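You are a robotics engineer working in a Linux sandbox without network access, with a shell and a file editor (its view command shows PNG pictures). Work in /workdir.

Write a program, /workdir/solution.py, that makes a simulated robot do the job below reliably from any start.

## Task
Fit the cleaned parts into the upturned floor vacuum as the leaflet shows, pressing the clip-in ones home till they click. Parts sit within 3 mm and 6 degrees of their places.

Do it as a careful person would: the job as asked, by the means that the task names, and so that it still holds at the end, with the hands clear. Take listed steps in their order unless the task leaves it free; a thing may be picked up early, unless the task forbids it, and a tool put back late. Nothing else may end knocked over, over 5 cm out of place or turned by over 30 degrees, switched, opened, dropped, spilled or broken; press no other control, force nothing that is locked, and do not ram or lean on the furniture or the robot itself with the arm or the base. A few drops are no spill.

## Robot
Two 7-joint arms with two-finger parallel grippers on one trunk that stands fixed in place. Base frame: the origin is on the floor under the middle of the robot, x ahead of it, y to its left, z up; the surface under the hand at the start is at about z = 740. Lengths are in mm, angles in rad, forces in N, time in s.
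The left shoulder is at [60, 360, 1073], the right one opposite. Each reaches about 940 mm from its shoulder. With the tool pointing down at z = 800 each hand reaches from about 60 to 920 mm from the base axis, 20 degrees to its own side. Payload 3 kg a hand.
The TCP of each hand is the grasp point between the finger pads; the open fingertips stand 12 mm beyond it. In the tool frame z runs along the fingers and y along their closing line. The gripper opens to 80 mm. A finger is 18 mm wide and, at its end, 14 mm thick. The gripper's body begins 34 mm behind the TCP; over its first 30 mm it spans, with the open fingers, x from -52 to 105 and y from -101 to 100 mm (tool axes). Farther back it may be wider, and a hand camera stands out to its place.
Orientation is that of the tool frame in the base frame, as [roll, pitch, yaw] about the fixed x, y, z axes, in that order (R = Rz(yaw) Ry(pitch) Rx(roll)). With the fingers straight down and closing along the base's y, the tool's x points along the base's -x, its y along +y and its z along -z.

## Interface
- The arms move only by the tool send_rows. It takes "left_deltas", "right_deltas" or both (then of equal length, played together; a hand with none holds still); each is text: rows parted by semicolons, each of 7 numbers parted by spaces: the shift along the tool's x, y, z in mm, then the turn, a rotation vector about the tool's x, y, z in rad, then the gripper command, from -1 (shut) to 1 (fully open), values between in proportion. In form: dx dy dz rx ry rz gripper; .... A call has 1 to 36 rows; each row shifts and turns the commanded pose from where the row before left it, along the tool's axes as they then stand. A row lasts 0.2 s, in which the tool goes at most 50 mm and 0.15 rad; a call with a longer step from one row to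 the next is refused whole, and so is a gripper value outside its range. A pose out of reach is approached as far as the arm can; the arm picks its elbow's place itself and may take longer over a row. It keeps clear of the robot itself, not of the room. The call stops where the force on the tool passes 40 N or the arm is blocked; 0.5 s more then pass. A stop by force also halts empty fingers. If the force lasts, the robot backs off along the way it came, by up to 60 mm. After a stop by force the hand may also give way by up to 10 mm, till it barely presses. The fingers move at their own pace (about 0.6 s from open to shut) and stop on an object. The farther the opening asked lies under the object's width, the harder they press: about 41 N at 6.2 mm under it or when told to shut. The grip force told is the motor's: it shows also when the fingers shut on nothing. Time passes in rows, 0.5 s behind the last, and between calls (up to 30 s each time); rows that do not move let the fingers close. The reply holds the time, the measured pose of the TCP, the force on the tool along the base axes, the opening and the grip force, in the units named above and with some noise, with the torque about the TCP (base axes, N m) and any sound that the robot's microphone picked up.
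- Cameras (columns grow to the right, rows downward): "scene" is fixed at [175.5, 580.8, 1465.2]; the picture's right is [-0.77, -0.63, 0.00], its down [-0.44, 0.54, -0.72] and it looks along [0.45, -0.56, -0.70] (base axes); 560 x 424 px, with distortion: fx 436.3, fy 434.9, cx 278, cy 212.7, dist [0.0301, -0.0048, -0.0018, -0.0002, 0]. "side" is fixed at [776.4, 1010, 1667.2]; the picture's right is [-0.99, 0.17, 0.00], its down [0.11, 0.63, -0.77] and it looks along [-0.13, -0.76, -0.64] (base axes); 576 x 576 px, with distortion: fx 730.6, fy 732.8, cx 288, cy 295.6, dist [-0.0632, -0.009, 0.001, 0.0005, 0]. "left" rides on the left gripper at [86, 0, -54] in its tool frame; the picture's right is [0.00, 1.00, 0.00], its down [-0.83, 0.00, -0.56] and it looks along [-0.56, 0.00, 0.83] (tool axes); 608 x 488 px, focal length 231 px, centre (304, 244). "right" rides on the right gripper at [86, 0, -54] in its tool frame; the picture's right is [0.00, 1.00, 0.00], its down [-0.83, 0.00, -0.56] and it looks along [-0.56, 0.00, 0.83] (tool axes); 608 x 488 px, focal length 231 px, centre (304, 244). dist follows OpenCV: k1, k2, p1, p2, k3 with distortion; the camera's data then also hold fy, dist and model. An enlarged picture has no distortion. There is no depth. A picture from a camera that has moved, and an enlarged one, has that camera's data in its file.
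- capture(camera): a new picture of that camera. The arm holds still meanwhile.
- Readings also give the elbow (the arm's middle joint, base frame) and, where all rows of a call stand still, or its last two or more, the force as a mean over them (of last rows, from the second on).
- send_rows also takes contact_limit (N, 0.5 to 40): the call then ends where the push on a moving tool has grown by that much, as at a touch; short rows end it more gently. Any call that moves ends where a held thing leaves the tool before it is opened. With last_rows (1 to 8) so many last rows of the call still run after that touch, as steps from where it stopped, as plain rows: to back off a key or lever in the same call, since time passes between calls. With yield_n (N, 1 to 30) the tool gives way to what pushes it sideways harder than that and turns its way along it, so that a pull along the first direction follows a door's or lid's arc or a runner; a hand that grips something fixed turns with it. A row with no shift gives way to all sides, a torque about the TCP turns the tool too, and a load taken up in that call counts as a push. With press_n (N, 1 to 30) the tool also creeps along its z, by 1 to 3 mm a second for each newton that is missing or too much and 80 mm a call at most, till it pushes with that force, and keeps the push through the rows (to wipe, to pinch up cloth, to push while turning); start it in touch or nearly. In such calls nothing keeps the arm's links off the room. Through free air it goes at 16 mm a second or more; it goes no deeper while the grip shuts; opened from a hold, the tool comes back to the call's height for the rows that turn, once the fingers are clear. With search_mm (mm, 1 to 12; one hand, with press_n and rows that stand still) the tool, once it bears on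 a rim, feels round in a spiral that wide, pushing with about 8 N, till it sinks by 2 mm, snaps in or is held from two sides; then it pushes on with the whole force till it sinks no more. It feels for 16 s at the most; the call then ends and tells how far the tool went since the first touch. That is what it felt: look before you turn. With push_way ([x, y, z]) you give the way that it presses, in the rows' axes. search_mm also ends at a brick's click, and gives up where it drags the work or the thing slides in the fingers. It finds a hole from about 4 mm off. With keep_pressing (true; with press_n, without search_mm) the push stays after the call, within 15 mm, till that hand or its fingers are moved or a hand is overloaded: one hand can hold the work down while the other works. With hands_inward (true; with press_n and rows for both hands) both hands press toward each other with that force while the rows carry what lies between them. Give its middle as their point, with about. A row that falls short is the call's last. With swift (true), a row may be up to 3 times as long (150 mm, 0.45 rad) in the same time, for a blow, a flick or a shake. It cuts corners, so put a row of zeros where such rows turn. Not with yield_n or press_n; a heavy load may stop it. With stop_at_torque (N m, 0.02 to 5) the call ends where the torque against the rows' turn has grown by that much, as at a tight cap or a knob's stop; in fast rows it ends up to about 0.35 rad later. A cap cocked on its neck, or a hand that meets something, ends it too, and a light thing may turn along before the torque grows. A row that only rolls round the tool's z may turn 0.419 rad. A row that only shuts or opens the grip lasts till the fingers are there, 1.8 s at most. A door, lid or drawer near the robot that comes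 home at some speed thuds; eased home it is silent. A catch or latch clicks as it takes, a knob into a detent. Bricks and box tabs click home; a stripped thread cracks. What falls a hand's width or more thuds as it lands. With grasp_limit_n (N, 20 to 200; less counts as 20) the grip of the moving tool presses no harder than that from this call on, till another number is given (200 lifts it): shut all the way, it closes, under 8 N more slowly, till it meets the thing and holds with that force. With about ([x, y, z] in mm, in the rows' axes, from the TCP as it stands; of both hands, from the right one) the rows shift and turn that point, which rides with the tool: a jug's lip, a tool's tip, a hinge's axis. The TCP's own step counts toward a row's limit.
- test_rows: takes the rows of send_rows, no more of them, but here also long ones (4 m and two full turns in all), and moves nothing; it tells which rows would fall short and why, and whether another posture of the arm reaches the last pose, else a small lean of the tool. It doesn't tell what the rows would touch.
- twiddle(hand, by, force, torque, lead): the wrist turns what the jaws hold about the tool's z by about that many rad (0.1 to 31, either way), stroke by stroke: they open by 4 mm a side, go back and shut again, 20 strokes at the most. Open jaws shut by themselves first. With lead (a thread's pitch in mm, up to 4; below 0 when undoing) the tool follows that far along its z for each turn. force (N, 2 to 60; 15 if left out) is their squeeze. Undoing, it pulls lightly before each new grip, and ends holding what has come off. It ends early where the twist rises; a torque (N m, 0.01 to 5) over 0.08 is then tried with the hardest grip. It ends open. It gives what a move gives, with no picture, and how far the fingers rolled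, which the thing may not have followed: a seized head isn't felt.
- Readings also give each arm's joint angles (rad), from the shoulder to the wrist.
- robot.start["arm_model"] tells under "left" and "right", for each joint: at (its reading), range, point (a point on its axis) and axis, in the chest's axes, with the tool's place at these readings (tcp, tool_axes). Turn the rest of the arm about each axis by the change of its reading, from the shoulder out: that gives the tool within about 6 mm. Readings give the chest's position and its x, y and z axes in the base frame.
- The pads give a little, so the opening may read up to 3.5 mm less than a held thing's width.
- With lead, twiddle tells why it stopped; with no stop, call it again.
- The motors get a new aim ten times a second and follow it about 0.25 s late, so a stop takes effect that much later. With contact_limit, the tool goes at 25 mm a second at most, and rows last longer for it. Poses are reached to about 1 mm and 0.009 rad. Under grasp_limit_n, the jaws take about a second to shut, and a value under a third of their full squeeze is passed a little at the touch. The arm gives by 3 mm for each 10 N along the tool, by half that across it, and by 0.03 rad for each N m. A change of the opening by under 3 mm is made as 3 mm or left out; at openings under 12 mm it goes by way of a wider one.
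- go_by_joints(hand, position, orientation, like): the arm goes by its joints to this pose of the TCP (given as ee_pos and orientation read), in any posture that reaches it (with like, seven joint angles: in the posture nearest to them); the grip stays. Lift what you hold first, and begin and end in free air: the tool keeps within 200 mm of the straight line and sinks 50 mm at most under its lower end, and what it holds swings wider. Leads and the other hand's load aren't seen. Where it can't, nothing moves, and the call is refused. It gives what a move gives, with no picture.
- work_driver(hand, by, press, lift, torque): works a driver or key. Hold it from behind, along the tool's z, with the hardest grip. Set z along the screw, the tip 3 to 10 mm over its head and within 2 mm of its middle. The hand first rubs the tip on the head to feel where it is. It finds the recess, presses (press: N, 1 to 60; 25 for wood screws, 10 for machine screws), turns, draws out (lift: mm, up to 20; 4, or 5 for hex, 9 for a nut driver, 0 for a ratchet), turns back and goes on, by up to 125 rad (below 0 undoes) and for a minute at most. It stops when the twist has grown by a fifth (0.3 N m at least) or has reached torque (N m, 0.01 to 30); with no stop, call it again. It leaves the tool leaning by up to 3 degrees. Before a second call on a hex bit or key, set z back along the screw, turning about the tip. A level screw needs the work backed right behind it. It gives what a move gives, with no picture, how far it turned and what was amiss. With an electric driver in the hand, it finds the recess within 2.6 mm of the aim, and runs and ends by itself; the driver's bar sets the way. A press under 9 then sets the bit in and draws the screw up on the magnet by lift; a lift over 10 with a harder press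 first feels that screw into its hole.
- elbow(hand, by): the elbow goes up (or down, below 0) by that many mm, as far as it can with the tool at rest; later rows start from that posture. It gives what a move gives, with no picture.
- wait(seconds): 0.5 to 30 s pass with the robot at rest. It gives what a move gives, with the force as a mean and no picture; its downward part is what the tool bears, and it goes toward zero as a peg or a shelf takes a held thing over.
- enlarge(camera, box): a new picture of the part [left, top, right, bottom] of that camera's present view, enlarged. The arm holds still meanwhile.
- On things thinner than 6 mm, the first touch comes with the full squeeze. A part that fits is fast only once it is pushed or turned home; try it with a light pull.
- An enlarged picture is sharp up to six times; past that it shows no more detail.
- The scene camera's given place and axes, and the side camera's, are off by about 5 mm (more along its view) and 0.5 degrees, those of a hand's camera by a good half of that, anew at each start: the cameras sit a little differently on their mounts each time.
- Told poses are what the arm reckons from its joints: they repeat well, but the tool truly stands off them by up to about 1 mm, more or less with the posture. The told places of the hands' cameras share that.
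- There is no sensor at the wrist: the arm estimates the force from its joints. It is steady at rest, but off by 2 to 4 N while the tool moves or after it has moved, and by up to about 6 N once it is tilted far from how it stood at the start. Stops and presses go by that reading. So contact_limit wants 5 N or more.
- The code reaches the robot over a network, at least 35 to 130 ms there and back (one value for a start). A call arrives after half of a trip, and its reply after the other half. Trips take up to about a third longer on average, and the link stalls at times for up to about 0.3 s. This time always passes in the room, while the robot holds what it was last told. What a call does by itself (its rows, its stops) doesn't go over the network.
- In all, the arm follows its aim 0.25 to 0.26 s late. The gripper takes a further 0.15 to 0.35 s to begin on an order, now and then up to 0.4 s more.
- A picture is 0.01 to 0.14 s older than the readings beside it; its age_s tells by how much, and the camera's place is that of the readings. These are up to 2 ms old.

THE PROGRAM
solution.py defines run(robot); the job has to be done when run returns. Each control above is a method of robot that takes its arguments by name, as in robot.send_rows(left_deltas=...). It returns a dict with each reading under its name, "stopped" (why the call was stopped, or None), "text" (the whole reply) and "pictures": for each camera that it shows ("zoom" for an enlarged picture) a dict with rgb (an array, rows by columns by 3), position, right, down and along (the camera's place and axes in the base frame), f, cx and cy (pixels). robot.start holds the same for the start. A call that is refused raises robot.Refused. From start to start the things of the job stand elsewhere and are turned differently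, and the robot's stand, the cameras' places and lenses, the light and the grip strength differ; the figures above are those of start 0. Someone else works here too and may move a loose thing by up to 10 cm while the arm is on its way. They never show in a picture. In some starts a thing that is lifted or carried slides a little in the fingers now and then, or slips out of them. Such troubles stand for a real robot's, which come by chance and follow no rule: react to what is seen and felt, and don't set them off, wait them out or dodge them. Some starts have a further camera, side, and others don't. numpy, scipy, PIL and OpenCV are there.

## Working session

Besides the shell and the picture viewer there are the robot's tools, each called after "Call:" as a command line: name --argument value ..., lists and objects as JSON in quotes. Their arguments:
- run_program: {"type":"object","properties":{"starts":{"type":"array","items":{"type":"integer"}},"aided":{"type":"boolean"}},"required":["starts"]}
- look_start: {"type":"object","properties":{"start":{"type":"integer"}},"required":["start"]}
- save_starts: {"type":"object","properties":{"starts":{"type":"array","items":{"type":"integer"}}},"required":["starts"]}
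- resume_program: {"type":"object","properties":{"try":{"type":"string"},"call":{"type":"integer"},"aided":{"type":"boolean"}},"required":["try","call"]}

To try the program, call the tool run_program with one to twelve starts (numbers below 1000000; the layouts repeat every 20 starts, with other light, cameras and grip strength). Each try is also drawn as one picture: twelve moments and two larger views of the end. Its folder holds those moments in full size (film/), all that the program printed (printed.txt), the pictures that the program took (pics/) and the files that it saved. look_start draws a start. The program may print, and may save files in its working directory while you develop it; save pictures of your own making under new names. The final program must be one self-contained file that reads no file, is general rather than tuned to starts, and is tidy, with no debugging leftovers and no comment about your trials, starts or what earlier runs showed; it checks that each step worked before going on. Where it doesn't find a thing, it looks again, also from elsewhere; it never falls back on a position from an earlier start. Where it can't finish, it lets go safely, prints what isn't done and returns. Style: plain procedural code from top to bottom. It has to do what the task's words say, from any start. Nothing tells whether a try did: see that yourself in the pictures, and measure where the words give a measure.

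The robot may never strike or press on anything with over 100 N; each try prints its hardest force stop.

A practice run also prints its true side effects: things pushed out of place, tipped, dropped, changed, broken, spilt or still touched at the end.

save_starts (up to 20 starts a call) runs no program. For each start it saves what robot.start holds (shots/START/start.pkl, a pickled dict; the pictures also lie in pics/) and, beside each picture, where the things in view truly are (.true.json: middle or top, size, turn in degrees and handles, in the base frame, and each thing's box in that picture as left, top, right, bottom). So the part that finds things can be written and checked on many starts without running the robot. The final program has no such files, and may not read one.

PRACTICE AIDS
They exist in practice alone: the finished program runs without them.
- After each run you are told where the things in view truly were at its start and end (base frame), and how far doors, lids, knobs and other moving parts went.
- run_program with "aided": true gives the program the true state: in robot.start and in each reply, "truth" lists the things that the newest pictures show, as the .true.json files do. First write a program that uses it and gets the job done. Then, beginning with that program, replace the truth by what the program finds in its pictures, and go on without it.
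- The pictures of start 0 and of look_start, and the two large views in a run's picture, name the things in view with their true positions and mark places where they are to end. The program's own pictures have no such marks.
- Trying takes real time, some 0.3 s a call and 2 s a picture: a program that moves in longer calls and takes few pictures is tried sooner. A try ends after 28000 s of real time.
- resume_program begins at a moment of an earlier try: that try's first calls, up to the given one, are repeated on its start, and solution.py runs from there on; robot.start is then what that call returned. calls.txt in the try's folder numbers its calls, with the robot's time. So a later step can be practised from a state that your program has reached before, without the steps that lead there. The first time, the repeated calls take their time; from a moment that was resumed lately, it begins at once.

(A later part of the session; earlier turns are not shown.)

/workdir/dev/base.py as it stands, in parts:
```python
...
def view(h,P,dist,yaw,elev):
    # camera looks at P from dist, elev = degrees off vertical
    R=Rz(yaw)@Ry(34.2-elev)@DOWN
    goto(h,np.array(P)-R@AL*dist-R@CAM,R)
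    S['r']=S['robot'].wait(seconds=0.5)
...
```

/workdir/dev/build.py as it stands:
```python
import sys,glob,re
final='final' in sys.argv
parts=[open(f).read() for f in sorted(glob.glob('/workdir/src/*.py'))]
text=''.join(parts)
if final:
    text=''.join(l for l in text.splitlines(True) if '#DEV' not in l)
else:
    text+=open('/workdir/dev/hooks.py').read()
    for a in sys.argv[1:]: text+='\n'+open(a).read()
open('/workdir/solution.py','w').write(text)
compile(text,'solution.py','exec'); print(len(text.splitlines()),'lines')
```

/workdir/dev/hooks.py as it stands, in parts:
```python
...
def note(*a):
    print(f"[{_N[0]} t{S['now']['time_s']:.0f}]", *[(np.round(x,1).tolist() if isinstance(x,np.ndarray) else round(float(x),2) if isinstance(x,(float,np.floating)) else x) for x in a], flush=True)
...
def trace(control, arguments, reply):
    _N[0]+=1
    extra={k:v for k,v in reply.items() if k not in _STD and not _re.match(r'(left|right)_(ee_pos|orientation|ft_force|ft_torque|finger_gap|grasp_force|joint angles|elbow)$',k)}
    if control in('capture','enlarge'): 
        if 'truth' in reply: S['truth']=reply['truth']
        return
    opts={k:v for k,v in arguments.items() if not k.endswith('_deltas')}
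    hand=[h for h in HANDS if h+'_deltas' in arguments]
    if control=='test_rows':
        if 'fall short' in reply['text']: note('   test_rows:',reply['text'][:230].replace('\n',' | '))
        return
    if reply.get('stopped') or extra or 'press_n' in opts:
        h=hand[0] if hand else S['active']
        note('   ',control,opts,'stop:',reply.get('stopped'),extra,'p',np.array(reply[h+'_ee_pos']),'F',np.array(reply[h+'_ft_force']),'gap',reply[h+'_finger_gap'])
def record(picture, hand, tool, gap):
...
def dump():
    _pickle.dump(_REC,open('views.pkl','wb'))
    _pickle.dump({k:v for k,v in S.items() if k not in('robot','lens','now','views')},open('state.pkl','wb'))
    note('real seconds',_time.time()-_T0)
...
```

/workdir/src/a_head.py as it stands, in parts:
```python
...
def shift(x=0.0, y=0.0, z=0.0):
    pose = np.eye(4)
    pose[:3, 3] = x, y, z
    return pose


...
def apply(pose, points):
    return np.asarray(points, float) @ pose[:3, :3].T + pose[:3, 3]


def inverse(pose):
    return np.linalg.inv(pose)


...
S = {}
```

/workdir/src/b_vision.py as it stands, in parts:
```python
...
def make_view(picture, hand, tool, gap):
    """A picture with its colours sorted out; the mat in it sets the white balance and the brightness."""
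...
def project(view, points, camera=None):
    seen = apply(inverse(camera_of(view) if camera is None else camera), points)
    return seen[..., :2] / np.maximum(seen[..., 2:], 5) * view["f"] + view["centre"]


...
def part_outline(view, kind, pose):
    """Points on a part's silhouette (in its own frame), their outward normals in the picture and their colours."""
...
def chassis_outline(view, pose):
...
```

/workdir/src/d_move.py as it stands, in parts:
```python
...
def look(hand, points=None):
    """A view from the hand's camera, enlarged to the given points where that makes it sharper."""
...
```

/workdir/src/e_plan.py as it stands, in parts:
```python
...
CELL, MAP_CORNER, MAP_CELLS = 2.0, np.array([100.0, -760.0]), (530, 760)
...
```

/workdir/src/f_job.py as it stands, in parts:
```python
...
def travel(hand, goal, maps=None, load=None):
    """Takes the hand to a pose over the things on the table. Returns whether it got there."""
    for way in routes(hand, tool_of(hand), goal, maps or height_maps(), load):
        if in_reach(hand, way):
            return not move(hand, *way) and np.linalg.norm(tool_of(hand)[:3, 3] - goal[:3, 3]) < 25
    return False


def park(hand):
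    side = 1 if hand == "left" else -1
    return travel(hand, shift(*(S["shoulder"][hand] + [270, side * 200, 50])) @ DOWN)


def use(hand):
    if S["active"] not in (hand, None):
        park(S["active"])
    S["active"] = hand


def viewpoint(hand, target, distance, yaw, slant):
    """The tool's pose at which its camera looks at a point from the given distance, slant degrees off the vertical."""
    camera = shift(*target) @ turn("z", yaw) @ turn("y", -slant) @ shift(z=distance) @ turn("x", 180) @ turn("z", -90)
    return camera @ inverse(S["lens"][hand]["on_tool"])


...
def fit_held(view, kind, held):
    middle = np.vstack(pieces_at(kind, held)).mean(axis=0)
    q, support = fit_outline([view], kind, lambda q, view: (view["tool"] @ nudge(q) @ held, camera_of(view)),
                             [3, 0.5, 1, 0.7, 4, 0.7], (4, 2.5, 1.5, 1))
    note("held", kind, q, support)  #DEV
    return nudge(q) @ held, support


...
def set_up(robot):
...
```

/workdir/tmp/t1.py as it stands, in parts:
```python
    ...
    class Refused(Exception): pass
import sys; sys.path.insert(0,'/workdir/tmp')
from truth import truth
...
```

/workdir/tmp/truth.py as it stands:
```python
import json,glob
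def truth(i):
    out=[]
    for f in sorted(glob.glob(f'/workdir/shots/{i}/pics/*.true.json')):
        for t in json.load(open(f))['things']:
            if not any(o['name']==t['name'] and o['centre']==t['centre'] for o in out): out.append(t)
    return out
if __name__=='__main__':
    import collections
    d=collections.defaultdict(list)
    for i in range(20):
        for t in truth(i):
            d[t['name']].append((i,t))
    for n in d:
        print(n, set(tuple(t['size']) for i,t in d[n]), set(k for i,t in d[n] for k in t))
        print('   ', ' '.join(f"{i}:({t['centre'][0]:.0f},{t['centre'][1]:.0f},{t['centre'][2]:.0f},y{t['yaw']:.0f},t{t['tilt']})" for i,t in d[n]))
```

Call:
run_program --starts '[0]' --aided true

```text
start 0: the program ran to its end; ended at 745 s after 527 calls; force stops 0; side effects: none; picture: runs/010_start0/film.png
truly, at the start (base frame, mm): floor vacuum chassis middle [650.0, -17.0, 773.0], turned -88.0 degrees; bristle roller middle [520.0, 329.0, 754.0], turned -116.0 degrees; rubber roller middle [448.0, -6.0, 754.0], turned -97.0 degrees; battery pack middle [667.0, -227.0, 750.0], turned -119.0 degrees; dust cup middle [553.0, -234.0, 762.0], turned 68.0 degrees; pleated filter middle [499.0, -426.0, 757.0], turned 80.0 degrees; brush guard middle [680.0, 235.0, 746.0], turned -80.0 degrees; wheel unit middle [511.0, 195.0, 755.0], turned -24.0 degrees; wheel unit middle [795.0, 328.0, 755.0], turned -30.0 degrees; battery cover middle [687.0, -348.0, 747.0], turned -75.0 degrees; ball caster middle [462.0, -351.0, 752.0], turned -58.0 degrees; corner brush middle [770.0, -225.0, 748.0], turned -66.0 degrees; corner brush middle [834.0, -359.0, 748.0], turned -94.0 degrees; dust cup lid middle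 [459.0, -182.0, 746.0], turned -94.0 degrees; caster stand middle [599.0, -355.0, 749.0], turned -90.0 degrees; trigger head middle [577.0, -495.0, 772.0], turned 0.0 degrees
truly, at the end (base frame, mm): floor vacuum chassis middle [651.0, -17.0, 773.0], turned -88.0 degrees; bristle roller middle [643.0, -17.0, 785.0], turned 91.0 degrees; rubber roller middle [675.0, -16.0, 785.0], turned -89.0 degrees; battery pack middle [587.0, -19.0, 784.0], turned -89.0 degrees; dust cup middle [737.0, -15.0, 784.0], turned -89.0 degrees; pleated filter middle [737.0, -51.0, 783.0], turned -88.0 degrees; brush guard middle [659.0, -16.0, 801.0], turned -88.0 degrees; wheel unit middle [656.0, 88.0, 794.0], turned -88.0 degrees; wheel unit middle [662.0, -120.0, 794.0], turned -88.0 degrees; battery cover middle [587.0, -18.0, 802.0], turned -88.0 degrees; ball caster middle [538.0, -20.0, 803.0], turned -105.0 degrees; corner brush middle [571.0, 55.0, 806.0], turned -90.0 degrees; corner brush middle [576.0, -109.0, 806.0], turned -87.0 degrees; dust cup lid middle [737.0, -15.0, 809.0], turned -89.0 degrees; green label bottle middle [594.0, -580.0, 800.0], turned -90.0 degrees; trigger head middle [577.0, -495.0, 772.0], turned 0.0 degrees
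{} stop: None {'left_mean force': [-0.18, -0.01, -0.36], 'right_mean force': [-0.68, -1.34, -0.02], "right joints allow a turn about the tool's z of": [3.84, -3.142]} p [576.8, -108.5, 870.8] F [-0.7, -1.3, 0.1] gap 0.0
[518 t729]     send_rows {} stop: None {'left_mean force': [-0.29, 0.28, -0.39], 'right_mean force': [-1.59, -0.25, -0.24], "right joints allow a turn about the tool's z of": [3.84, -3.142]} p [576.9, -102.3, 856.4] F [-1.5, -0.3, -0.6] gap 0.0
[519 t730]     send_rows {} stop: None {"right joints allow a turn about the tool's z of": [3.84, -3.142]} p [576.7, -101.8, 842.3] F [-0.7, -0.5, -0.8] gap 0.0
[520 t732]     send_rows {'contact_limit': 6} stop: stopped in row 2 (right hand): the force on the tool changed by as much as was asked; the commanded pose now lies on the row's line, as far along as the tool got {"right joints allow a turn about the tool's z of": [3.84, -3.142], 'stopped in row 2 (right hand)': "the force on the tool changed by as much as was asked; the commanded pose now lies on the row's line, as far along as the tool got"} p [576.9, -101.7, 828.2] F [-0.2, 0.8, -0.5] gap 0.0
[520 t732] touch brush [0.3, 0.3, 1.3]
[521 t734]     send_rows {'press_n': 8} stop: None {'left_mean force': [-0.6, 0.3, -0.57], 'right_mean force': [-3.07, -0.67, 8.03], "right joints allow a turn about the tool's z of": [3.84, -3.142]} p [577.2, -101.6, 828.0] F [-3.3, -0.8, 8.5] gap 0.0
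[521 t734] pressed brush 8 [0.6, 0.4, 1.1]
[522 t736]     send_rows {'press_n': 18} stop: None {'left_mean force': [-0.62, 0.28, -0.57], 'right_mean force': [-6.42, -2.53, 16.72], "right joints allow a turn about the tool's z of": [3.84, -3.142], 'heard': 'snap'} p [576.7, -101.8, 826.9] F [-7.2, -3.0, 18.4] gap 0.0
[522 t736] pressed brush 18 [0.1, 0.2, 0.0]
[523 t738]     send_rows {'press_n': 30} stop: None {'left_mean force': [-0.63, 0.32, -0.61], 'right_mean force': [-11.29, -5.33, 29.44], "right joints allow a turn about the tool's z of": [3.84, -3.142]} p [576.8, -101.8, 826.9] F [-12.0, -5.6, 31.3] gap 0.0
[523 t738] pressed brush 30 [0.2, 0.2, 0.0]
[524 t740]     send_rows {} stop: None {"right joints allow a turn about the tool's z of": [3.84, -3.142]} p [577.1, -101.8, 862.7] F [-1.0, 0.7, -0.5] gap 0.0
[525 t740] check brush [-1.2, -0.8, -0.5, 0.1, -0.3, 1.1] 0.91
[527 t745]     send_rows {} stop: None {"right joints allow a turn about the tool's z of": [3.665, -4.014]} p [328.4, -560.0, 1123.3] F [0.0, 0.7, -0.5] gap 0.0
[527 t745] real seconds 622.3
```

```bash
cd /workdir && python3 - <<'EOF'
p='dev/hooks.py'; s=open(p).read()
s=s.replace("    if control in('capture','enlarge'): ","    extra={k:v for k,v in extra.items() if not _re.search('mean force|joints allow|stopped in',k)}\n    if control in('capture','enlarge'): ")
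s=s.replace("note('   ',control,opts,'stop:',reply.get('stopped'),extra,","note('   ',opts,(reply.get('stopped') or '').replace('the force on the tool changed by as much as was asked','TOUCH').split('; the commanded')[0],extra,")
s=s.replace("if reply.get('stopped') or extra or 'press_n' in opts:","if reply.get('stopped') or extra:")
open(p,'w').write(s)
EOF
grep -v '     send_rows' runs/010_start0/printed.txt | grep -v "stage\|touch" | cut -c1-170 | sed 's/, /,/g' | head -150; grep -o "^\[[0-9]* t[0-9]*\]\|'heard': '[^']*'" runs/010_start0/printed.txt | grep -B1 heard | tr '\n' ' '
```

```text
[14 t19] calibrated left 4 [-0.0,-0.2,0.2,-0.1,-0.0,-0.4,-3.3,-1.3,-0.6,0.3,0.3,0.2] 0.98 [649.8,-17.0,798.2,-0.1,0.0,-88.4]
[28 t41] calibrated right 4 [-0.2,1.1,0.5,0.0,0.1,-0.3,0.8,0.7,-0.9,-0.0,0.0,0.5] 0.97 [650.9,-16.8,798.7,-0.0,0.1,-88.7]
[28 t41] ===== battery right [0.0,0.0,23.0,0.0,-0.0,180.0] [586.9,-18.2,774.2] True 14.66 2.95
[32 t46] last look battery [0.4,0.8,0.1] 0.17 0.9
[37 t54] gripped battery 29.4 40.8 [-0.2,0.3,0.1,0.2,0.1,-0.1]
[43 t58] held battery [0.8,-0.1,-0.8,-0.0,-1.6,0.1] 0.99
[43 t58] chassis [0.4,-0.4,0.0,-0.0,-0.0,-0.1] 0.93
[46 t62] down battery short 14.66 None [-0.4,-0.2,14.9] [-0.9,0.7,0.4]
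[50 t64] check battery [0.7,-0.2,0.9,0.0,0.4,0.0] 0.78
[56 t73] pressed battery 8 [0.7,0.4,0.3]
[57 t75] pressed battery 18 [1.0,0.6,0.2]
[58 t78] pressed battery 30 [1.1,0.6,0.2]
[60 t79] check battery [-0.4,0.3,0.5,-0.1,0.1,-0.2] 0.7
[60 t79] ===== cover right [0.0,0.0,17.0,0.0,-0.0,180.0] [586.6,-18.5,795.8] True 0.0 0.01
[64 t84] last look cover [0.2,-0.1,0.2] 0.61 0.83
[69 t92] gripped cover 10.9 41.2 [0.9,0.4,0.3,0.0,0.0,-0.0]
[75 t96] held cover [0.9,-0.2,-1.2,0.1,-0.3,-0.1] 0.72
[75 t96] chassis [0.1,0.2,0.1,-0.0,-0.0,0.0] 0.94
[78 t100] down cover short 0.0 stopped in row 2 (right hand): the force on the tool changed by as much as was asked; the commanded pose now lies on the row's line,as far
[82 t103] check cover [1.7,0.0,4.1,0.2,-0.6,-0.0] 0.81
[88 t112] pressed cover 8 [1.0,-0.2,1.1]
[89 t114] pressed cover 18 [0.6,-0.2,0.0]
[90 t116] pressed cover 30 [0.7,-0.1,0.0]
[92 t118] check cover [0.9,0.1,3.9,0.1,0.1,-0.0] 0.82
[92 t118] ===== rubber roller left [69.5,0.0,32.0,0.0,-0.0,0.0] [675.0,-16.8,771.7] True 8.29 11.88
[98 t131] last look rubber roller [0.4,-0.1,0.1] 0.35 1.0
[103 t139] gripped rubber roller 27.0 40.4 [0.2,0.5,-0.3,0.1,0.2,-0.2]
[109 t143] held rubber roller [-0.6,0.2,-0.5,-0.1,2.9,0.1] 0.82
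[109 t143] chassis [-0.5,-0.3,-0.5,0.0,-0.0,0.4] 0.97
[112 t147] down rubber roller short 8.29 None [0.3,0.4,7.7] [0.3,0.3,1.8]
[116 t150] check rubber roller [-2.1,-0.5,2.1,-0.2,1.0,0.4] 0.94
[122 t159] pressed rubber roller 8 [0.4,-1.2,1.4]
[123 t161] pressed rubber roller 18 [0.6,-1.1,1.3]
[124 t163] pressed rubber roller 30 [2.1,-1.9,1.4]
[126 t165] check rubber roller [1.9,-0.2,3.7,-0.1,-0.3,-0.2] 0.89
[126 t165] ===== bristle roller left [-1.8,0.0,23.4,-23.5,0.0,178.5] [642.2,-17.1,771.3] True 18.75 5.41
[130 t173] last look bristle roller [0.7,0.1,0.1] 0.1 0.7
[135 t180] gripped bristle roller 24.2 41.3 [-0.3,0.9,0.3,-0.1,0.0,0.2]
[141 t188] held bristle roller [-0.5,-0.2,0.2,0.1,0.0,-0.1] 0.54
[141 t188] chassis [0.0,-0.3,0.1,0.0,0.0,-0.1] 1.0
[144 t192] down bristle roller short 18.75 None [-0.6,0.3,17.6] [0.1,0.8,0.0]
[148 t195] check bristle roller [0.2,0.5,-0.3,-0.2,0.8,0.1] 0.53
[154 t204] pressed bristle roller 8 [1.0,0.1,1.1]
[155 t206] pressed bristle roller 18 [1.3,0.2,1.1]
[156 t208] pressed bristle roller 30 [1.5,0.0,0.9]
[158 t210] check bristle roller [-2.2,-0.8,0.7,-1.0,0.2,0.3] 0.42
[158 t210] ===== guard left [0.0,36.0,16.0,0.0,-0.0,0.0] [658.2,-16.7,795.4] True 0.18 0.04
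[162 t215] last look guard [-0.4,0.1,0.5] 0.47 0.9
[167 t222] gripped guard 9.1 41.5 [-0.5,-0.3,0.1,-0.1,0.0,-0.3]
[173 t227] held guard [-0.0,0.1,-0.1,0.4,-0.0,0.1] 0.81
[173 t227] chassis [-0.1,0.2,0.2,-0.0,0.1,0.0] 0.99
[176 t230] down guard short 0.18 None [0.2,-0.5,1.4] [-0.5,-0.2,4.7]
[180 t233] check guard [-0.0,-0.1,1.1,-0.6,0.1,0.1] 0.86
[186 t242] pressed guard 8 [0.5,-0.0,0.8]
[187 t245] pressed guard 18 [0.7,-0.1,0.6]
[188 t247] pressed guard 30 [0.4,-0.0,-0.2]
[190 t248] check guard [-0.0,0.1,0.1,-0.1,-0.0,0.0] 0.89
[190 t248] ===== cup right [13.6,-1.8,43.9,11.8,-11.8,89.4] [735.3,-14.4,763.0] True 6.77 7.37
[196 t264] last look cup [0.2,-1.0,0.5] 0.75 0.94
[201 t271] gripped cup 2.3 40.9 [-0.1,0.6,0.8,0.3,-0.3,0.3]
[207 t278] held cup [-1.4,0.5,0.0,-0.2,0.7,-0.2] 0.95
[207 t278] chassis [-0.7,1.7,0.3,0.0,0.0,-0.2] 0.93
[210 t283] down cup short 6.77 None [0.2,-0.3,5.8] [-0.9,0.0,-0.7]
[214 t286] check cup [-0.5,0.1,-0.2,-0.2,0.1,-0.2] 0.55
[220 t297] pressed cup 8 [-0.0,0.2,-29.5]
[221 t300] pressed cup 18 [0.2,0.9,-31.3]
[222 t302] pressed cup 30 [0.4,1.1,-31.4]
[224 t303] check cup [-0.4,0.4,-0.2,-0.2,-0.2,-0.1] 0.72
[224 t303] ===== filter right [0.0,0.0,37.0,-0.0,-0.0,-90.0] [737.9,-49.8,765.7] True 17.73 6.25
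[228 t309] last look filter [1.0,0.8,0.1] 0.06 0.98
[233 t317] gripped filter 38.0 40.2 [-0.2,0.4,0.3,-0.1,-0.2,-0.1]
[239 t325] held filter [2.8,-0.1,-1.1,0.2,-1.6,-0.0] 0.73
[239 t325] chassis [0.6,0.1,0.6,-0.0,-0.0,-0.4] 0.91
[242 t330] down filter short 17.73 None [0.0,0.4,17.4] [-0.1,-0.3,0.0]
[246 t333] check filter [0.5,-1.0,-0.0,0.0,-0.7,0.9] 0.49
[253 t349] pressed filter 8 [0.6,0.8,0.8]
[254 t351] pressed filter 18 [1.1,0.8,0.6]
[255 t354] pressed filter 30 [1.5,1.0,0.5]
[257 t355] check filter [0.8,1.3,-0.2,-0.1,0.1,0.4] 0.47
[257 t355] ===== lid left [0.0,0.0,16.5,0.0,-0.0,0.0] [737.1,-15.3,803.9] True 1.03 1.51
[263 t369] last look lid [0.4,0.1,0.2] 0.01 1.0
[268 t376] gripped lid 48.9 41.2 [-0.2,-0.2,-0.1,0.2,0.1,0.0]
[274 t381] held lid [-0.3,-0.2,-1.2,0.0,-0.1,-0.0] 0.93
[274 t381] chassis [0.2,-2.0,-0.6,0.0,0.0,0.5] 0.98
[277 t384] down lid short 1.03 None [0.1,-0.1,0.7] [-0.1,0.7,1.5]
[281 t388] check lid [0.0,0.5,0.4,-0.1,-0.0,-0.1] 0.8
[287 t397] pressed lid 8 [0.8,-0.1,0.1]
[288 t399] pressed lid 18 [0.9,-0.1,-1.0]
[289 t401] pressed lid 30 [1.2,-0.2,-1.1]
[291 t402] check lid [0.3,1.2,-0.5,0.4,0.1,0.0] 0.73
[291 t402] ===== wheel left [-8.0,0.0,24.0,-80.3,-0.0,161.1] [502.0,232.0,740.7] False 0.0 14.63
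[295 t413] last look wheel [0.6,-0.6,0.3] 0.08 0.75
[300 t420] gripped wheel 76.2 40.6 [0.0,0.2,-0.2,-0.3,-0.2,0.2]
[307 t434] held wheel [-0.3,0.1,0.5,0.2,0.5,-0.3] 1.0
[310 t438] down wheel short 0.0 None [-0.6,-0.4,0.2] [-2.7,-1.3,0.0]
[314 t441] check wheel [0.1,-0.6,-0.2,-0.2,-0.1,0.1] 1.0
[314 t441] ===== wheel right [0.0,0.0,50.0,0.0,-0.0,90.0] [655.5,87.3,765.0] True 6.03 1.71
[320 t456] last look wheel [1.1,0.6,0.0] 0.26 0.92
[325 t464] gripped wheel 17.9 41.2 [-0.4,-0.1,0.4,-0.0,0.0,-0.2]
[331 t472] held wheel [1.1,-0.1,-0.3,0.0,0.3,0.1] 0.56
[331 t472] chassis [0.2,1.8,0.5,-0.1,-0.0,0.1] 0.88
[334 t476] down wheel short 6.03 None [-0.1,0.6,5.4] [-0.5,0.4,-0.6]
[338 t480] check wheel [0.7,-0.7,2.0,-0.1,-0.2,-0.2] 0.29
[344 t488] pressed wheel 8 [1.3,0.8,-0.0]
[345 t490] pressed wheel 18 [1.3,0.9,-0.1]
[346 t493] pressed wheel 30 [0.9,0.4,-0.9]
[348 t494] check wheel [0.6,0.1,0.6,1.4,0.2,-0.0] 0.3
[348 t494] ===== wheel left [-8.0,0.0,24.0,-0.0,-90.0,-0.0] [704.8,241.8,755.7] False 0.0 23.09
[354 t509] last look wheel [0.4,0.1,0.2] 0.13 0.92
[359 t517] gripped wheel 75.9 40.8 [-0.1,-0.0,0.1,-0.1,-0.0,0.0]
[365 t522] held wheel [0.9,-0.2,-0.3,0.0,-0.4,0.0] 1.0
[368 t526] down wheel short 0.0 None [-0.1,-0.8,-0.1] [-0.3,0.3,0.1]
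[372 t528] check wheel [-0.1,-0.4,-0.5,-0.1,0.3,-0.1] 0.97
[372 t528] ===== wheel left [-8.0,0.0,24.0,-85.9,-0.0,158.2] [464.0,200.0,740.7] False 0.0 12.59
[376 t539] last look wheel [0.2,0.0,0.1] 0.28 0.73
[381 t547] gripped wheel 75.9 40.8 [0.2,-0.0,0.3,-0.0,0.1,-0.2]
[388 t558] held wheel [0.5,-0.1,0.4,-0.0,-0.9,0.1] 0.95
[391 t562] down wheel short 0.0 None [0.4,0.5,-0.0] [-2.3,-4.9,2.7]
[395 t564] check wheel [0.7,-0.1,-0.2,0.1,0.2,-0.2] 0.99
[395 t564] ===== wheel right [0.0,0.0,50.0,-0.0,-0.0,-90.0] [662.7,-120.8,765.3] True 6.09 1.72
[401 t579] last look wheel [0.6,-1.0,0.0] 0.59 0.97
[406 t587] gripped wheel 17.9 41.0 [0.5,-0.1,-0.1,0.2,-0.4,-0.4]
[412 t594] held wheel [-1.4,0.8,-0.7,-0.6,-0.1,0.6] 0.86
[412 t594] chassis [-1.2,0.2,-0.2,-0.0,-0.0,-0.1] 1.0
[415 t598] down wheel short 6.09 None [0.3,-0.0,5.7] [0.2,-0.9,-0.5]
[419 t602] check wheel [-0.9,2.0,3.4,0.8,0.6,-0.4] 0.41
[425 t610] pressed wheel 8 [0.2,-0.2,0.2]
[426 t613] pressed wheel 18 [-0.3,-0.3,-0.8]
[427 t615] pressed wheel 30 [-0.2,-0.3,-0.9]
[429 t616] check wheel [-0.7,0.5,1.9,-0.8,-0.0,-0.2] 0.41
[429 t616] ===== caster right [-5.5,0.0,26.0,0.0,-45.0,0.0] [539.1,-18.8,786.5] True 2.96 1.6
[433 t623] last look caster [1.7,0.1,0.0] 0.43 0.73
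[438 t630] gripped caster 22.6 41.0 [0.0,0.7,0.3,-0.0,0.3,-0.2]
[444 t639] held caster [0.9,0.1,-0.1,-0.0,-0.4,-0.0] 0.49
[444 t639] chassis [1.8,-0.8,-0.7,0.1,0.0,0.1] 0.8
[447 t643] down caster short 2.96 None [-0.0,0.4,2.5] [-1.5,-1.5,0.0]
[451 t646] check caster [0.0,-0.1,1.4,0.1,-0.0,0.0] 0.33
[457 t656] pressed caster 8 [1.2,1.3,1.4]
[458 t658] pressed caster 18 [1.0,1.2,0.0]
[459 t660] pressed caster 30 [1.0,1.3,-0.1]
[461 t661] check caster [0.5,0.0,0.8,-0.0,-0.0,-0.0] 0.29
[461 t661] ===== brush right [3.2,0.0,17.4,-23.5,0.0,178.5] [571.2,62.1,798.7] True 0.0 2.39
[465 t667] last look brush [0.7,-0.4,0.0] 0.19 1.0
[470 t674] gripped brush 22.6 41.4 [-0.6,0.7,0.5,-0.1,0.1,-0.1]
[476 t679] held brush [-3.1,-0.0,-0.5,0.0,-2.1,0.1] 0.67
[476 t679] chassis [-0.6,0.1,0.4,0.0,0.0,-0.0] 0.98
[479 t683] down brush short 0.0 stopped in row 1 (right hand): the force on the tool changed by as much as was asked; the commanded pose now lies on the row's line,as fa
[483 t686] check brush [-0.6,0.6,0.3,-0.1,0.5,-1.6] 0.8
[489 t694] pressed brush 8 [1.6,-0.1,0.9]
[490 t697] pressed brush 18 [1.3,-0.7,-0.4]
[89 t114] 'heard': 'snap' -- [188 t247] 'heard': 'snap' -- [288 t399] 'heard': 'snap' -- [346 t493] 'heard': 'snap' -- [426 t613] 'heard': 'snap' -- [458 t658] 'heard': 'snap' -- [490 t697] 'heard': 'snap' -- [522 t736] 'heard': 'snap' 
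```

View /workdir/runs/010_start0/film.png

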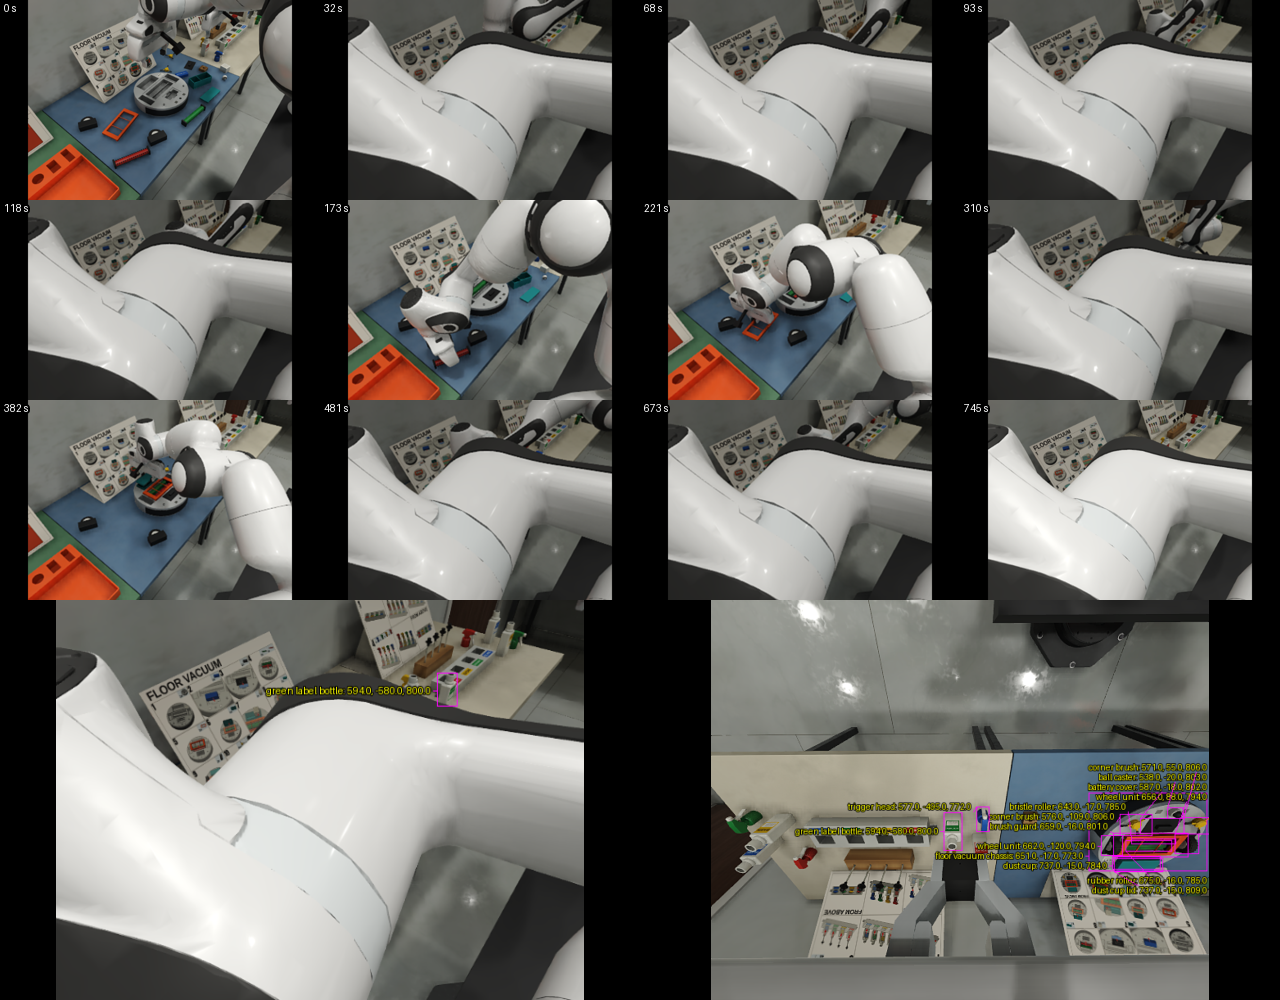

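```bash
cd /workdir
cat > dev/rv.py <<'EOF'
# helpers to replay recorded views:  exec(open('/workdir/dev/rv.py').read())
import glob as _g, pickle, sys
for _f in sorted(_g.glob('/workdir/src/*.py')): exec(open(_f).read())
exec(open('/workdir/dev/hooks.py').read())
sys.path.insert(0,'/workdir/tmp')
from truth import truth
S['now']={'time_s':0}
def load(run):
    d=_g.glob(f'/workdir/runs/{run}*')[0]
    try: S.update(pickle.load(open(d+'/state.pkl','rb')))
    except Exception: pass
    return pickle.load(open(d+'/views.pkl','rb'))
def getview(r):
    S.update(pickle.loads(r['state']))
    return make_view(dict(r,rgb=cv2.imdecode(r['png'],1)),r['hand'],r['tool'],r['gap'])
def at(R,n): return min(R,key=lambda r:abs(r['call']-n))
def picture(view,items=(),label='',gamma=0.7):
    im=np.ascontiguousarray((255*(view['rgb']/255)**gamma).astype(np.uint8)[...,::-1])
    for kind,pose,col in items:
        pts=(chassis_outline(view,pose) if kind=='chassis' else part_outline(view,kind,pose))[0]
        if len(pts):
            for u in project(view,apply(pose,pts)):
                if abs(u).max()<3000: cv2.circle(im,(int(u[0]*8),int(u[1]*8)),8,col,-1,cv2.LINE_AA,3)
    cv2.putText(im,str(label),(4,18),0,0.6,(0,255,255),2)
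    return im
def sheet(ims,cols,sc=1.0,out='/workdir/tmp/a.png'):
    ims=[cv2.resize(i,None,fx=sc,fy=sc,interpolation=cv2.INTER_AREA) for i in ims]
    while len(ims)%cols: ims.append(0*ims[0])
    cv2.imwrite(out,np.vstack([np.hstack(ims[i:i+cols]) for i in range(0,len(ims),cols)]))
EOF
cat > tmp/t2.py <<'EOF'
exec(open('/workdir/dev/rv.py').read())
R=load('010')
ims=[]
for n,kind in ((228,'filter'),(465,'brush'),(401,'wheel'),(433,'caster')):
    i=R.index(at(R,n))
    v=getview(R[i+1]); th=min([t for t in S['things'] if t['kind']==kind and 'seat' not in t],key=lambda t:np.linalg.norm(t['pose'][:3,3]-v['tool'][:3,3]))
    held=inverse(v['tool'])@th['pose']
    ims.append(picture(getview(R[i]),[(kind,th['pose'],(255,0,255))],R[i]['call']))
    for j in (1,3):
        v=getview(R[i+j]); h,s=fit_held(v,kind,held)
        ims.append(picture(v,[(kind,v['tool']@held,(255,0,255)),(kind,v['tool']@h,(0,255,0))],R[i+j]['call']))
sheet(ims,3,0.8)
EOF
python3 tmp/t2.py
```

```text
Traceback (most recent call last):
  File "/workdir/tmp/t2.py", line 5, in <module>
    i=R.index(at(R,n))
ValueError: The truth value of an array with more than one element is ambiguous. Use a.any() or a.all()
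```

View /workdir/tmp/a.png

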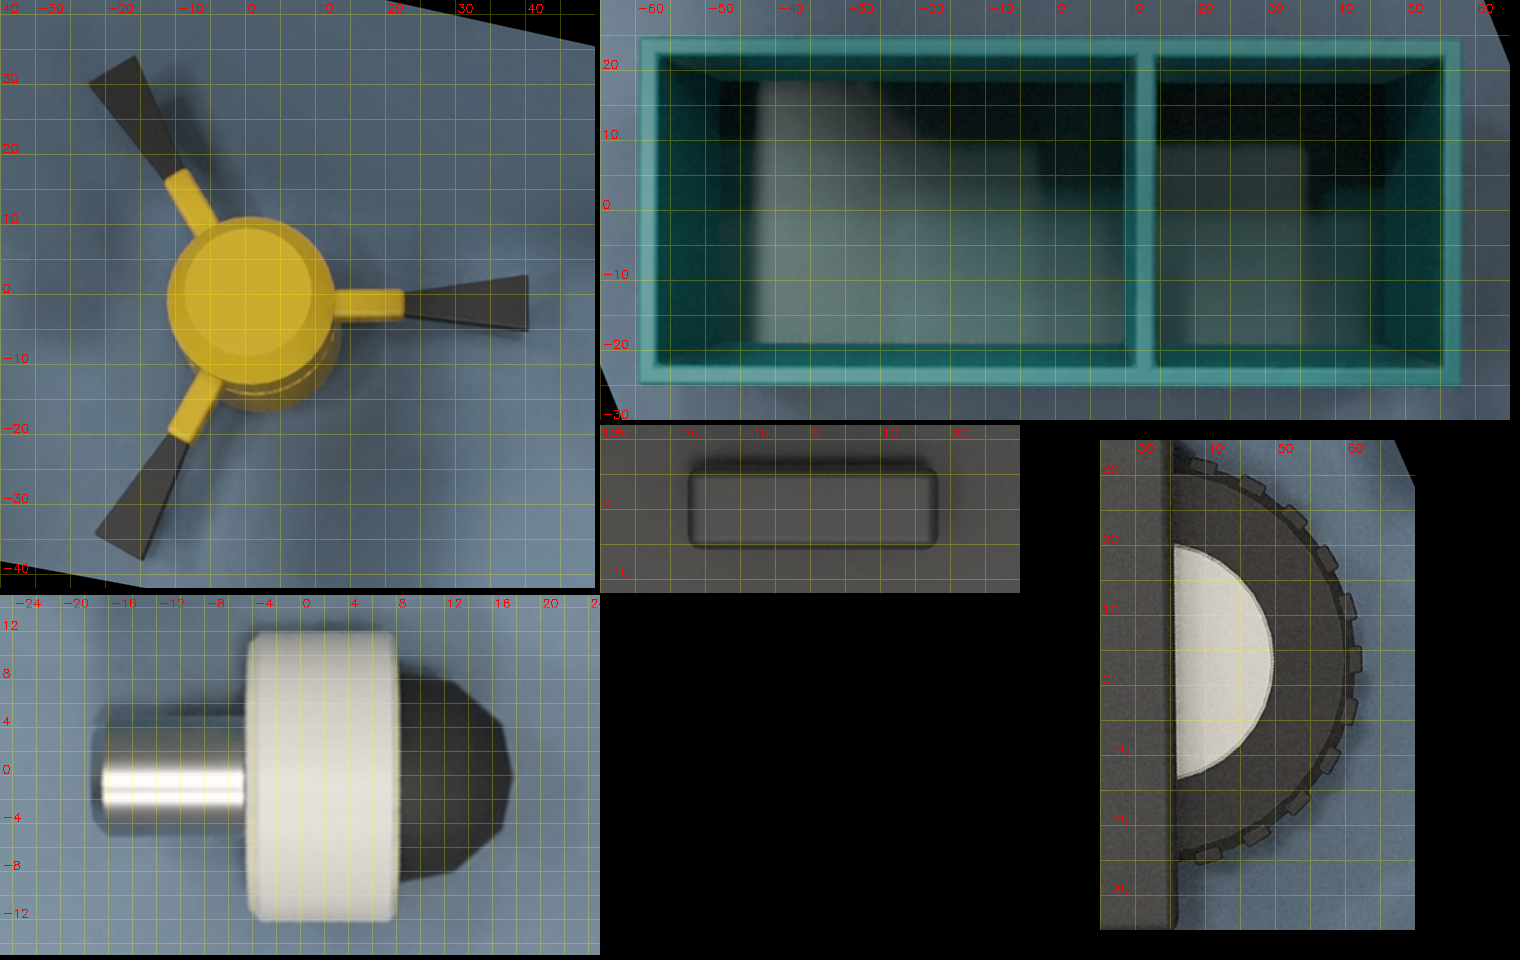

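```bash
cd /workdir && echo "def idx(R,n): return int(np.argmin([abs(r['call']-n) for r in R]))" >> dev/rv.py && sed -i 's/i=R.index(at(R,n))/i=idx(R,n)/' tmp/t2.py && python3 tmp/t2.py
```

```text
[0 t0] held filter [0.4, 0.3, -0.3, -0.2, -1.7, 0.2] 0.41
[0 t0] held filter [2.8, 0.2, -1.0, 0.1, -1.9, 0.1] 0.73
[0 t0] held brush [-2.7, 0.2, -0.6, -0.1, -2.3, 0.3] 0.92
[0 t0] held brush [-3.2, 0.2, -0.4, -0.1, -2.3, 0.2] 0.65
[0 t0] held wheel [0.0, -0.2, -0.9, 0.1, -0.5, -0.1] 1.0
[0 t0] held wheel [-1.5, 0.7, -0.7, -0.4, -0.3, 0.4] 0.84
[0 t0] held caster [0.2, 0.0, 0.1, 0.0, -0.3, -0.0] 0.19
[0 t0] held caster [1.0, 0.1, 0.1, -0.0, -0.1, -0.0] 0.31
```

View /workdir/tmp/a.png

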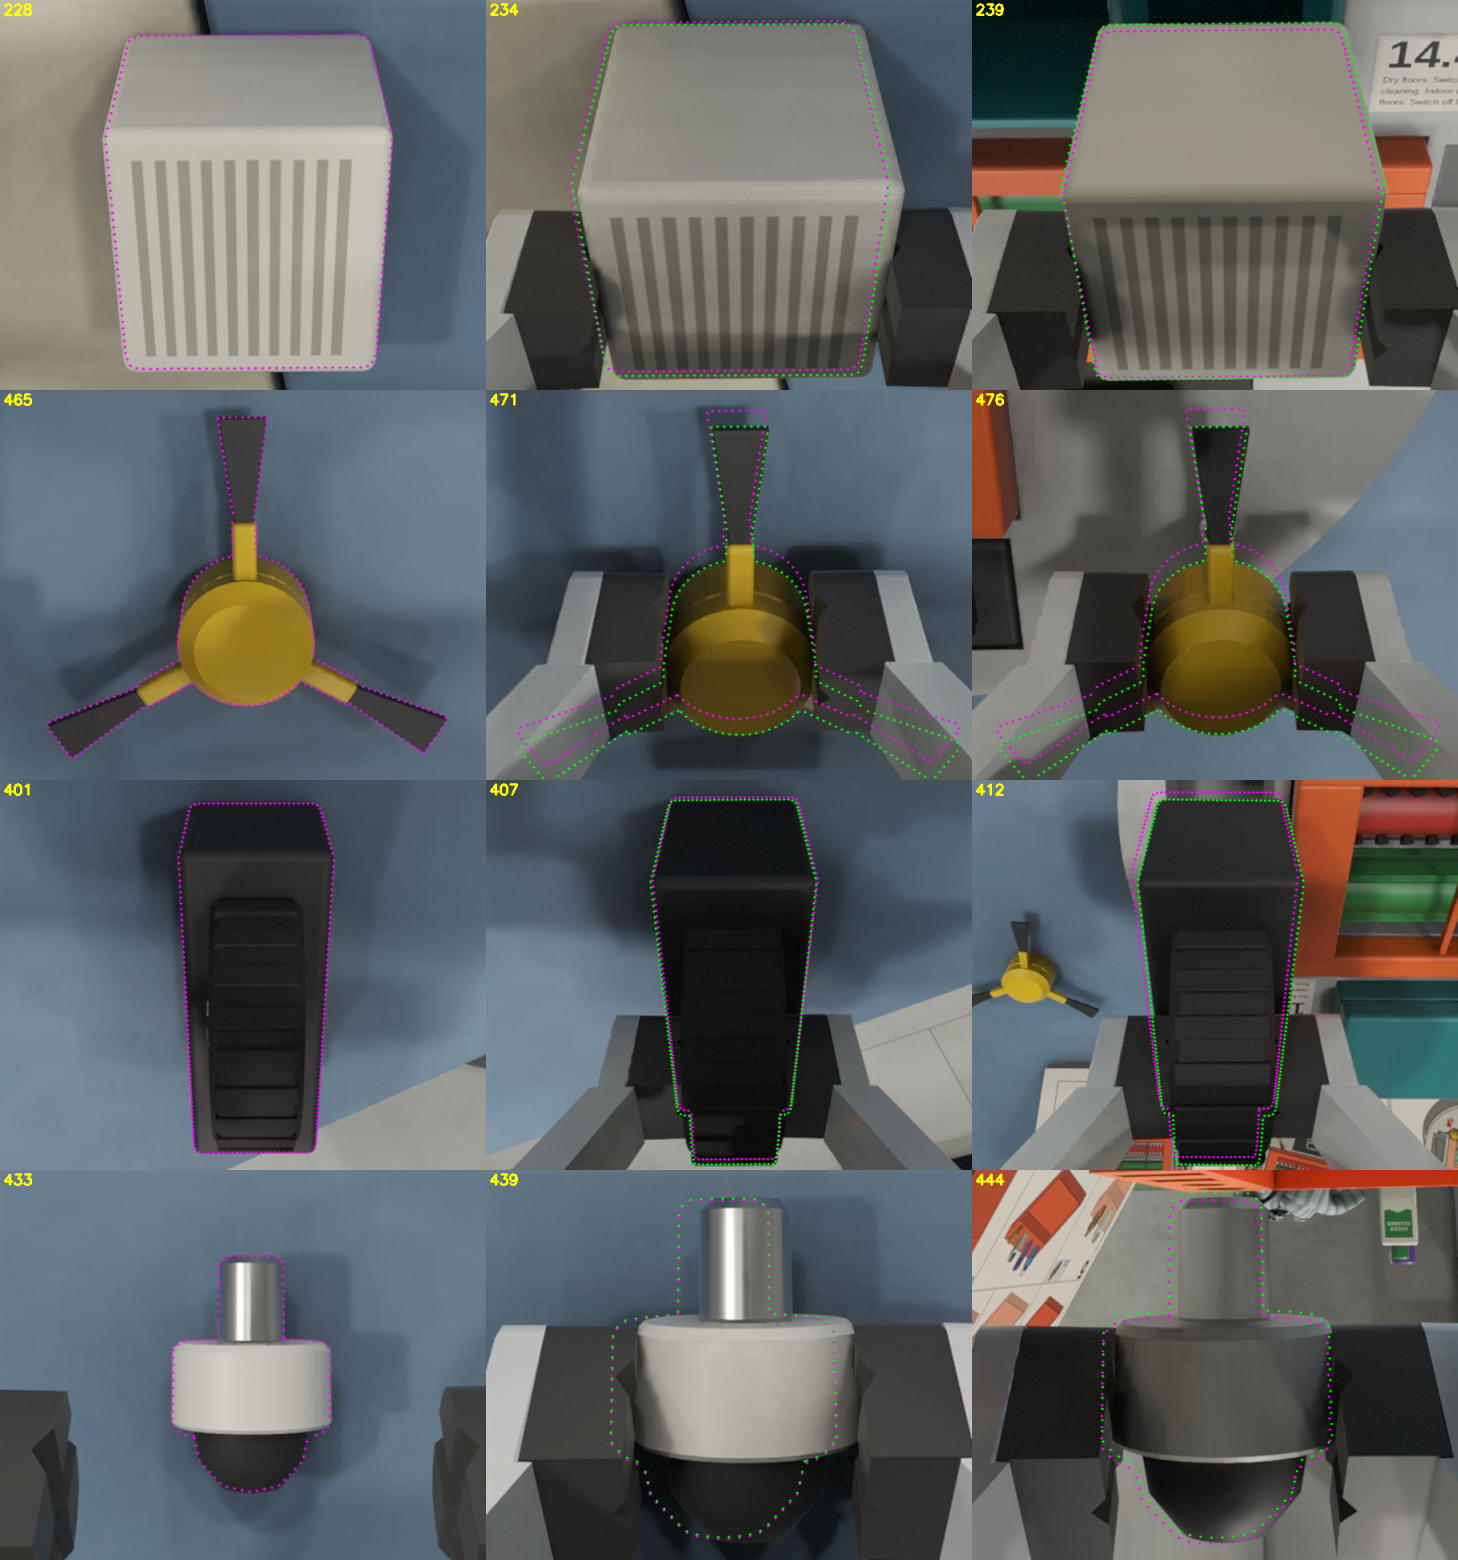

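```bash
cd /workdir && cat > dev/rec_survey.py <<'EOF'
STATIONS = ((330, 420), (320, 180), (500, 270), (630, 110), (650, 380), (480, 540))
def run(robot):
    set_up(robot)
    S.update(table=740., chassis=shift(0,0,0), clutter=np.full(MAP_CELLS,300,np.float32))
    park('right')
    for hand, side in (("left", 1), ("right", -1)):
        use(hand)
        for x, y in STATIONS:
            ok=travel(hand, viewpoint(hand, (x, side * y, 1140), 0, 0, 10 + (x - 300) / 18))
            if not ok: note('missed',x,y)
            look(hand)
    S.pop('clutter'); dump()
EOF
python3 dev/build.py dev/rec_survey.py; python3 - <<'EOF'
import pickle,sys,numpy as np
sys.path.insert(0,'/workdir/tmp')
from truth import truth
for i in range(20):
    s=pickle.load(open(f'/workdir/shots/{i}/start.pkl','rb')); T=truth(i)
    c=[t for t in T if 'chassis' in t['name']][0]
    print(i,s['chest position'],s['left_ee_pos'],s['right_ee_pos'],c['foot_top_z'][0],c['yaw'],[int((t['yaw']-c['yaw']+180)%360-180) for n in ('battery pack','battery cover','rubber roller','bristle roller','brush guard','dust cup','pleated filter','dust cup lid') for t in T if t['name']==n])
EOF
```

```text
934 lines
0 [-0.0, -0.2, 1073.0] [562.9, 129.5, 1088.0] [566.5, -317.0, 1012.0] 740.0 -88.0 [-31, 13, -9, -28, 8, 156, 168, -6]
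1 [0.0, -0.2, 1073.1] [477.6, 219.2, 1020.8] [566.9, -135.1, 1088.5] 740.0 -91.0 [4, -4, -78, -6, -91, 0, -95, -5]
2 [0.0, 0.1, 1073.0] [563.6, 164.5, 1090.3] [503.4, -186.3, 1035.5] 740.0 -89.0 [-84, 46, -8, -12, -19, -1, -167, -176]
3 [0.2, -0.1, 1073.1] [580.0, 248.7, 1040.8] [491.3, -198.1, 1033.0] 740.0 0.0 [-1, -81, -87, 130, -90, -90, 6, -92]
4 [-0.1, -0.1, 1073.0] [603.0, 31.0, 1083.8] [492.1, -351.3, 1060.8] 740.0 -90.0 [-3, 5, 3, -165, 6, 110, -67, 2]
5 [-0.0, 0.1, 1073.1] [449.7, 274.4, 1025.4] [546.7, -221.2, 999.3] 740.0 -168.0 [174, 75, 78, 87, -177, 103, -80, 173]
6 [0.1, 0.1, 1072.9] [606.9, 249.6, 1031.5] [467.5, -255.2, 1054.1] 740.0 -91.0 [13, 95, 3, 171, -5, -75, 79, 6]
7 [0.1, -0.0, 1073.0] [407.5, 49.8, 1047.0] [475.5, -402.7, 1012.3] 740.0 178.0 [41, -97, -89, 105, -96, 92, 114, 140]
8 [0.0, -0.0, 1072.9] [479.9, 70.9, 1028.4] [532.1, -375.9, 1102.3] 740.0 -95.0 [4, 5, 2, 32, 6, 11, 137, 7]
9 [-0.0, -0.1, 1073.2] [487.9, 183.2, 1071.3] [588.1, -318.0, 1041.5] 740.0 -87.0 [-85, 4, 168, 60, 4, -3, 69, -3]
10 [-0.1, 0.0, 1073.1] [580.3, 153.1, 1041.5] [529.4, -337.4, 1006.7] 740.0 -90.0 [174, -3, -5, 53, 7, 19, -140, 3]
11 [0.2, -0.1, 1072.8] [569.2, 234.3, 1057.2] [594.2, -306.7, 1045.0] 740.0 89.0 [-29, 161, -1, -14, -173, 178, 150, -180]
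12 [0.0, -0.1, 1072.8] [498.1, 189.1, 1001.7] [599.0, -358.3, 1100.3] 740.0 -90.0 [-4, 3, 57, -10, -85, -36, -95, -9]
13 [-0.1, 0.1, 1072.9] [568.1, 268.7, 1063.2] [645.0, -218.5, 1060.9] 740.0 -90.0 [104, -5, -2, 1, -3, 15, 56, 5]
14 [0.0, -0.1, 1072.9] [406.5, 58.8, 1053.1] [510.6, -333.6, 1104.4] 740.0 -88.0 [-66, -2, -95, -37, -10, -13, 31, -16]
15 [-0.2, 0.1, 1073.1] [539.6, 91.5, 1031.4] [410.4, -344.9, 1088.9] 740.0 -91.0 [5, -7, -4, 8, 14, -14, 23, -4]
16 [-0.0, -0.0, 1072.9] [513.6, 140.2, 1041.5] [474.1, -271.5, 1100.5] 740.0 -8.0 [-150, 97, -69, 97, -83, -81, 98, -75]
17 [0.2, 0.2, 1073.3] [643.0, 222.3, 1060.3] [493.8, -335.5, 1033.3] 740.0 -88.0 [88, 87, -177, 169, 10, -37, -50, 1]
18 [-0.1, -0.2, 1073.0] [590.7, 226.7, 1018.4] [490.2, -213.4, 1065.0] 740.0 -90.0 [-139, 95, -13, -4, -5, 2, 63, -173]
19 [0.1, -0.0, 1073.0] [484.5, 221.4, 1039.4] [645.3, -182.7, 1074.7] 740.0 -86.0 [105, 13, 11, -4, 80, 5, 88, 6]
```

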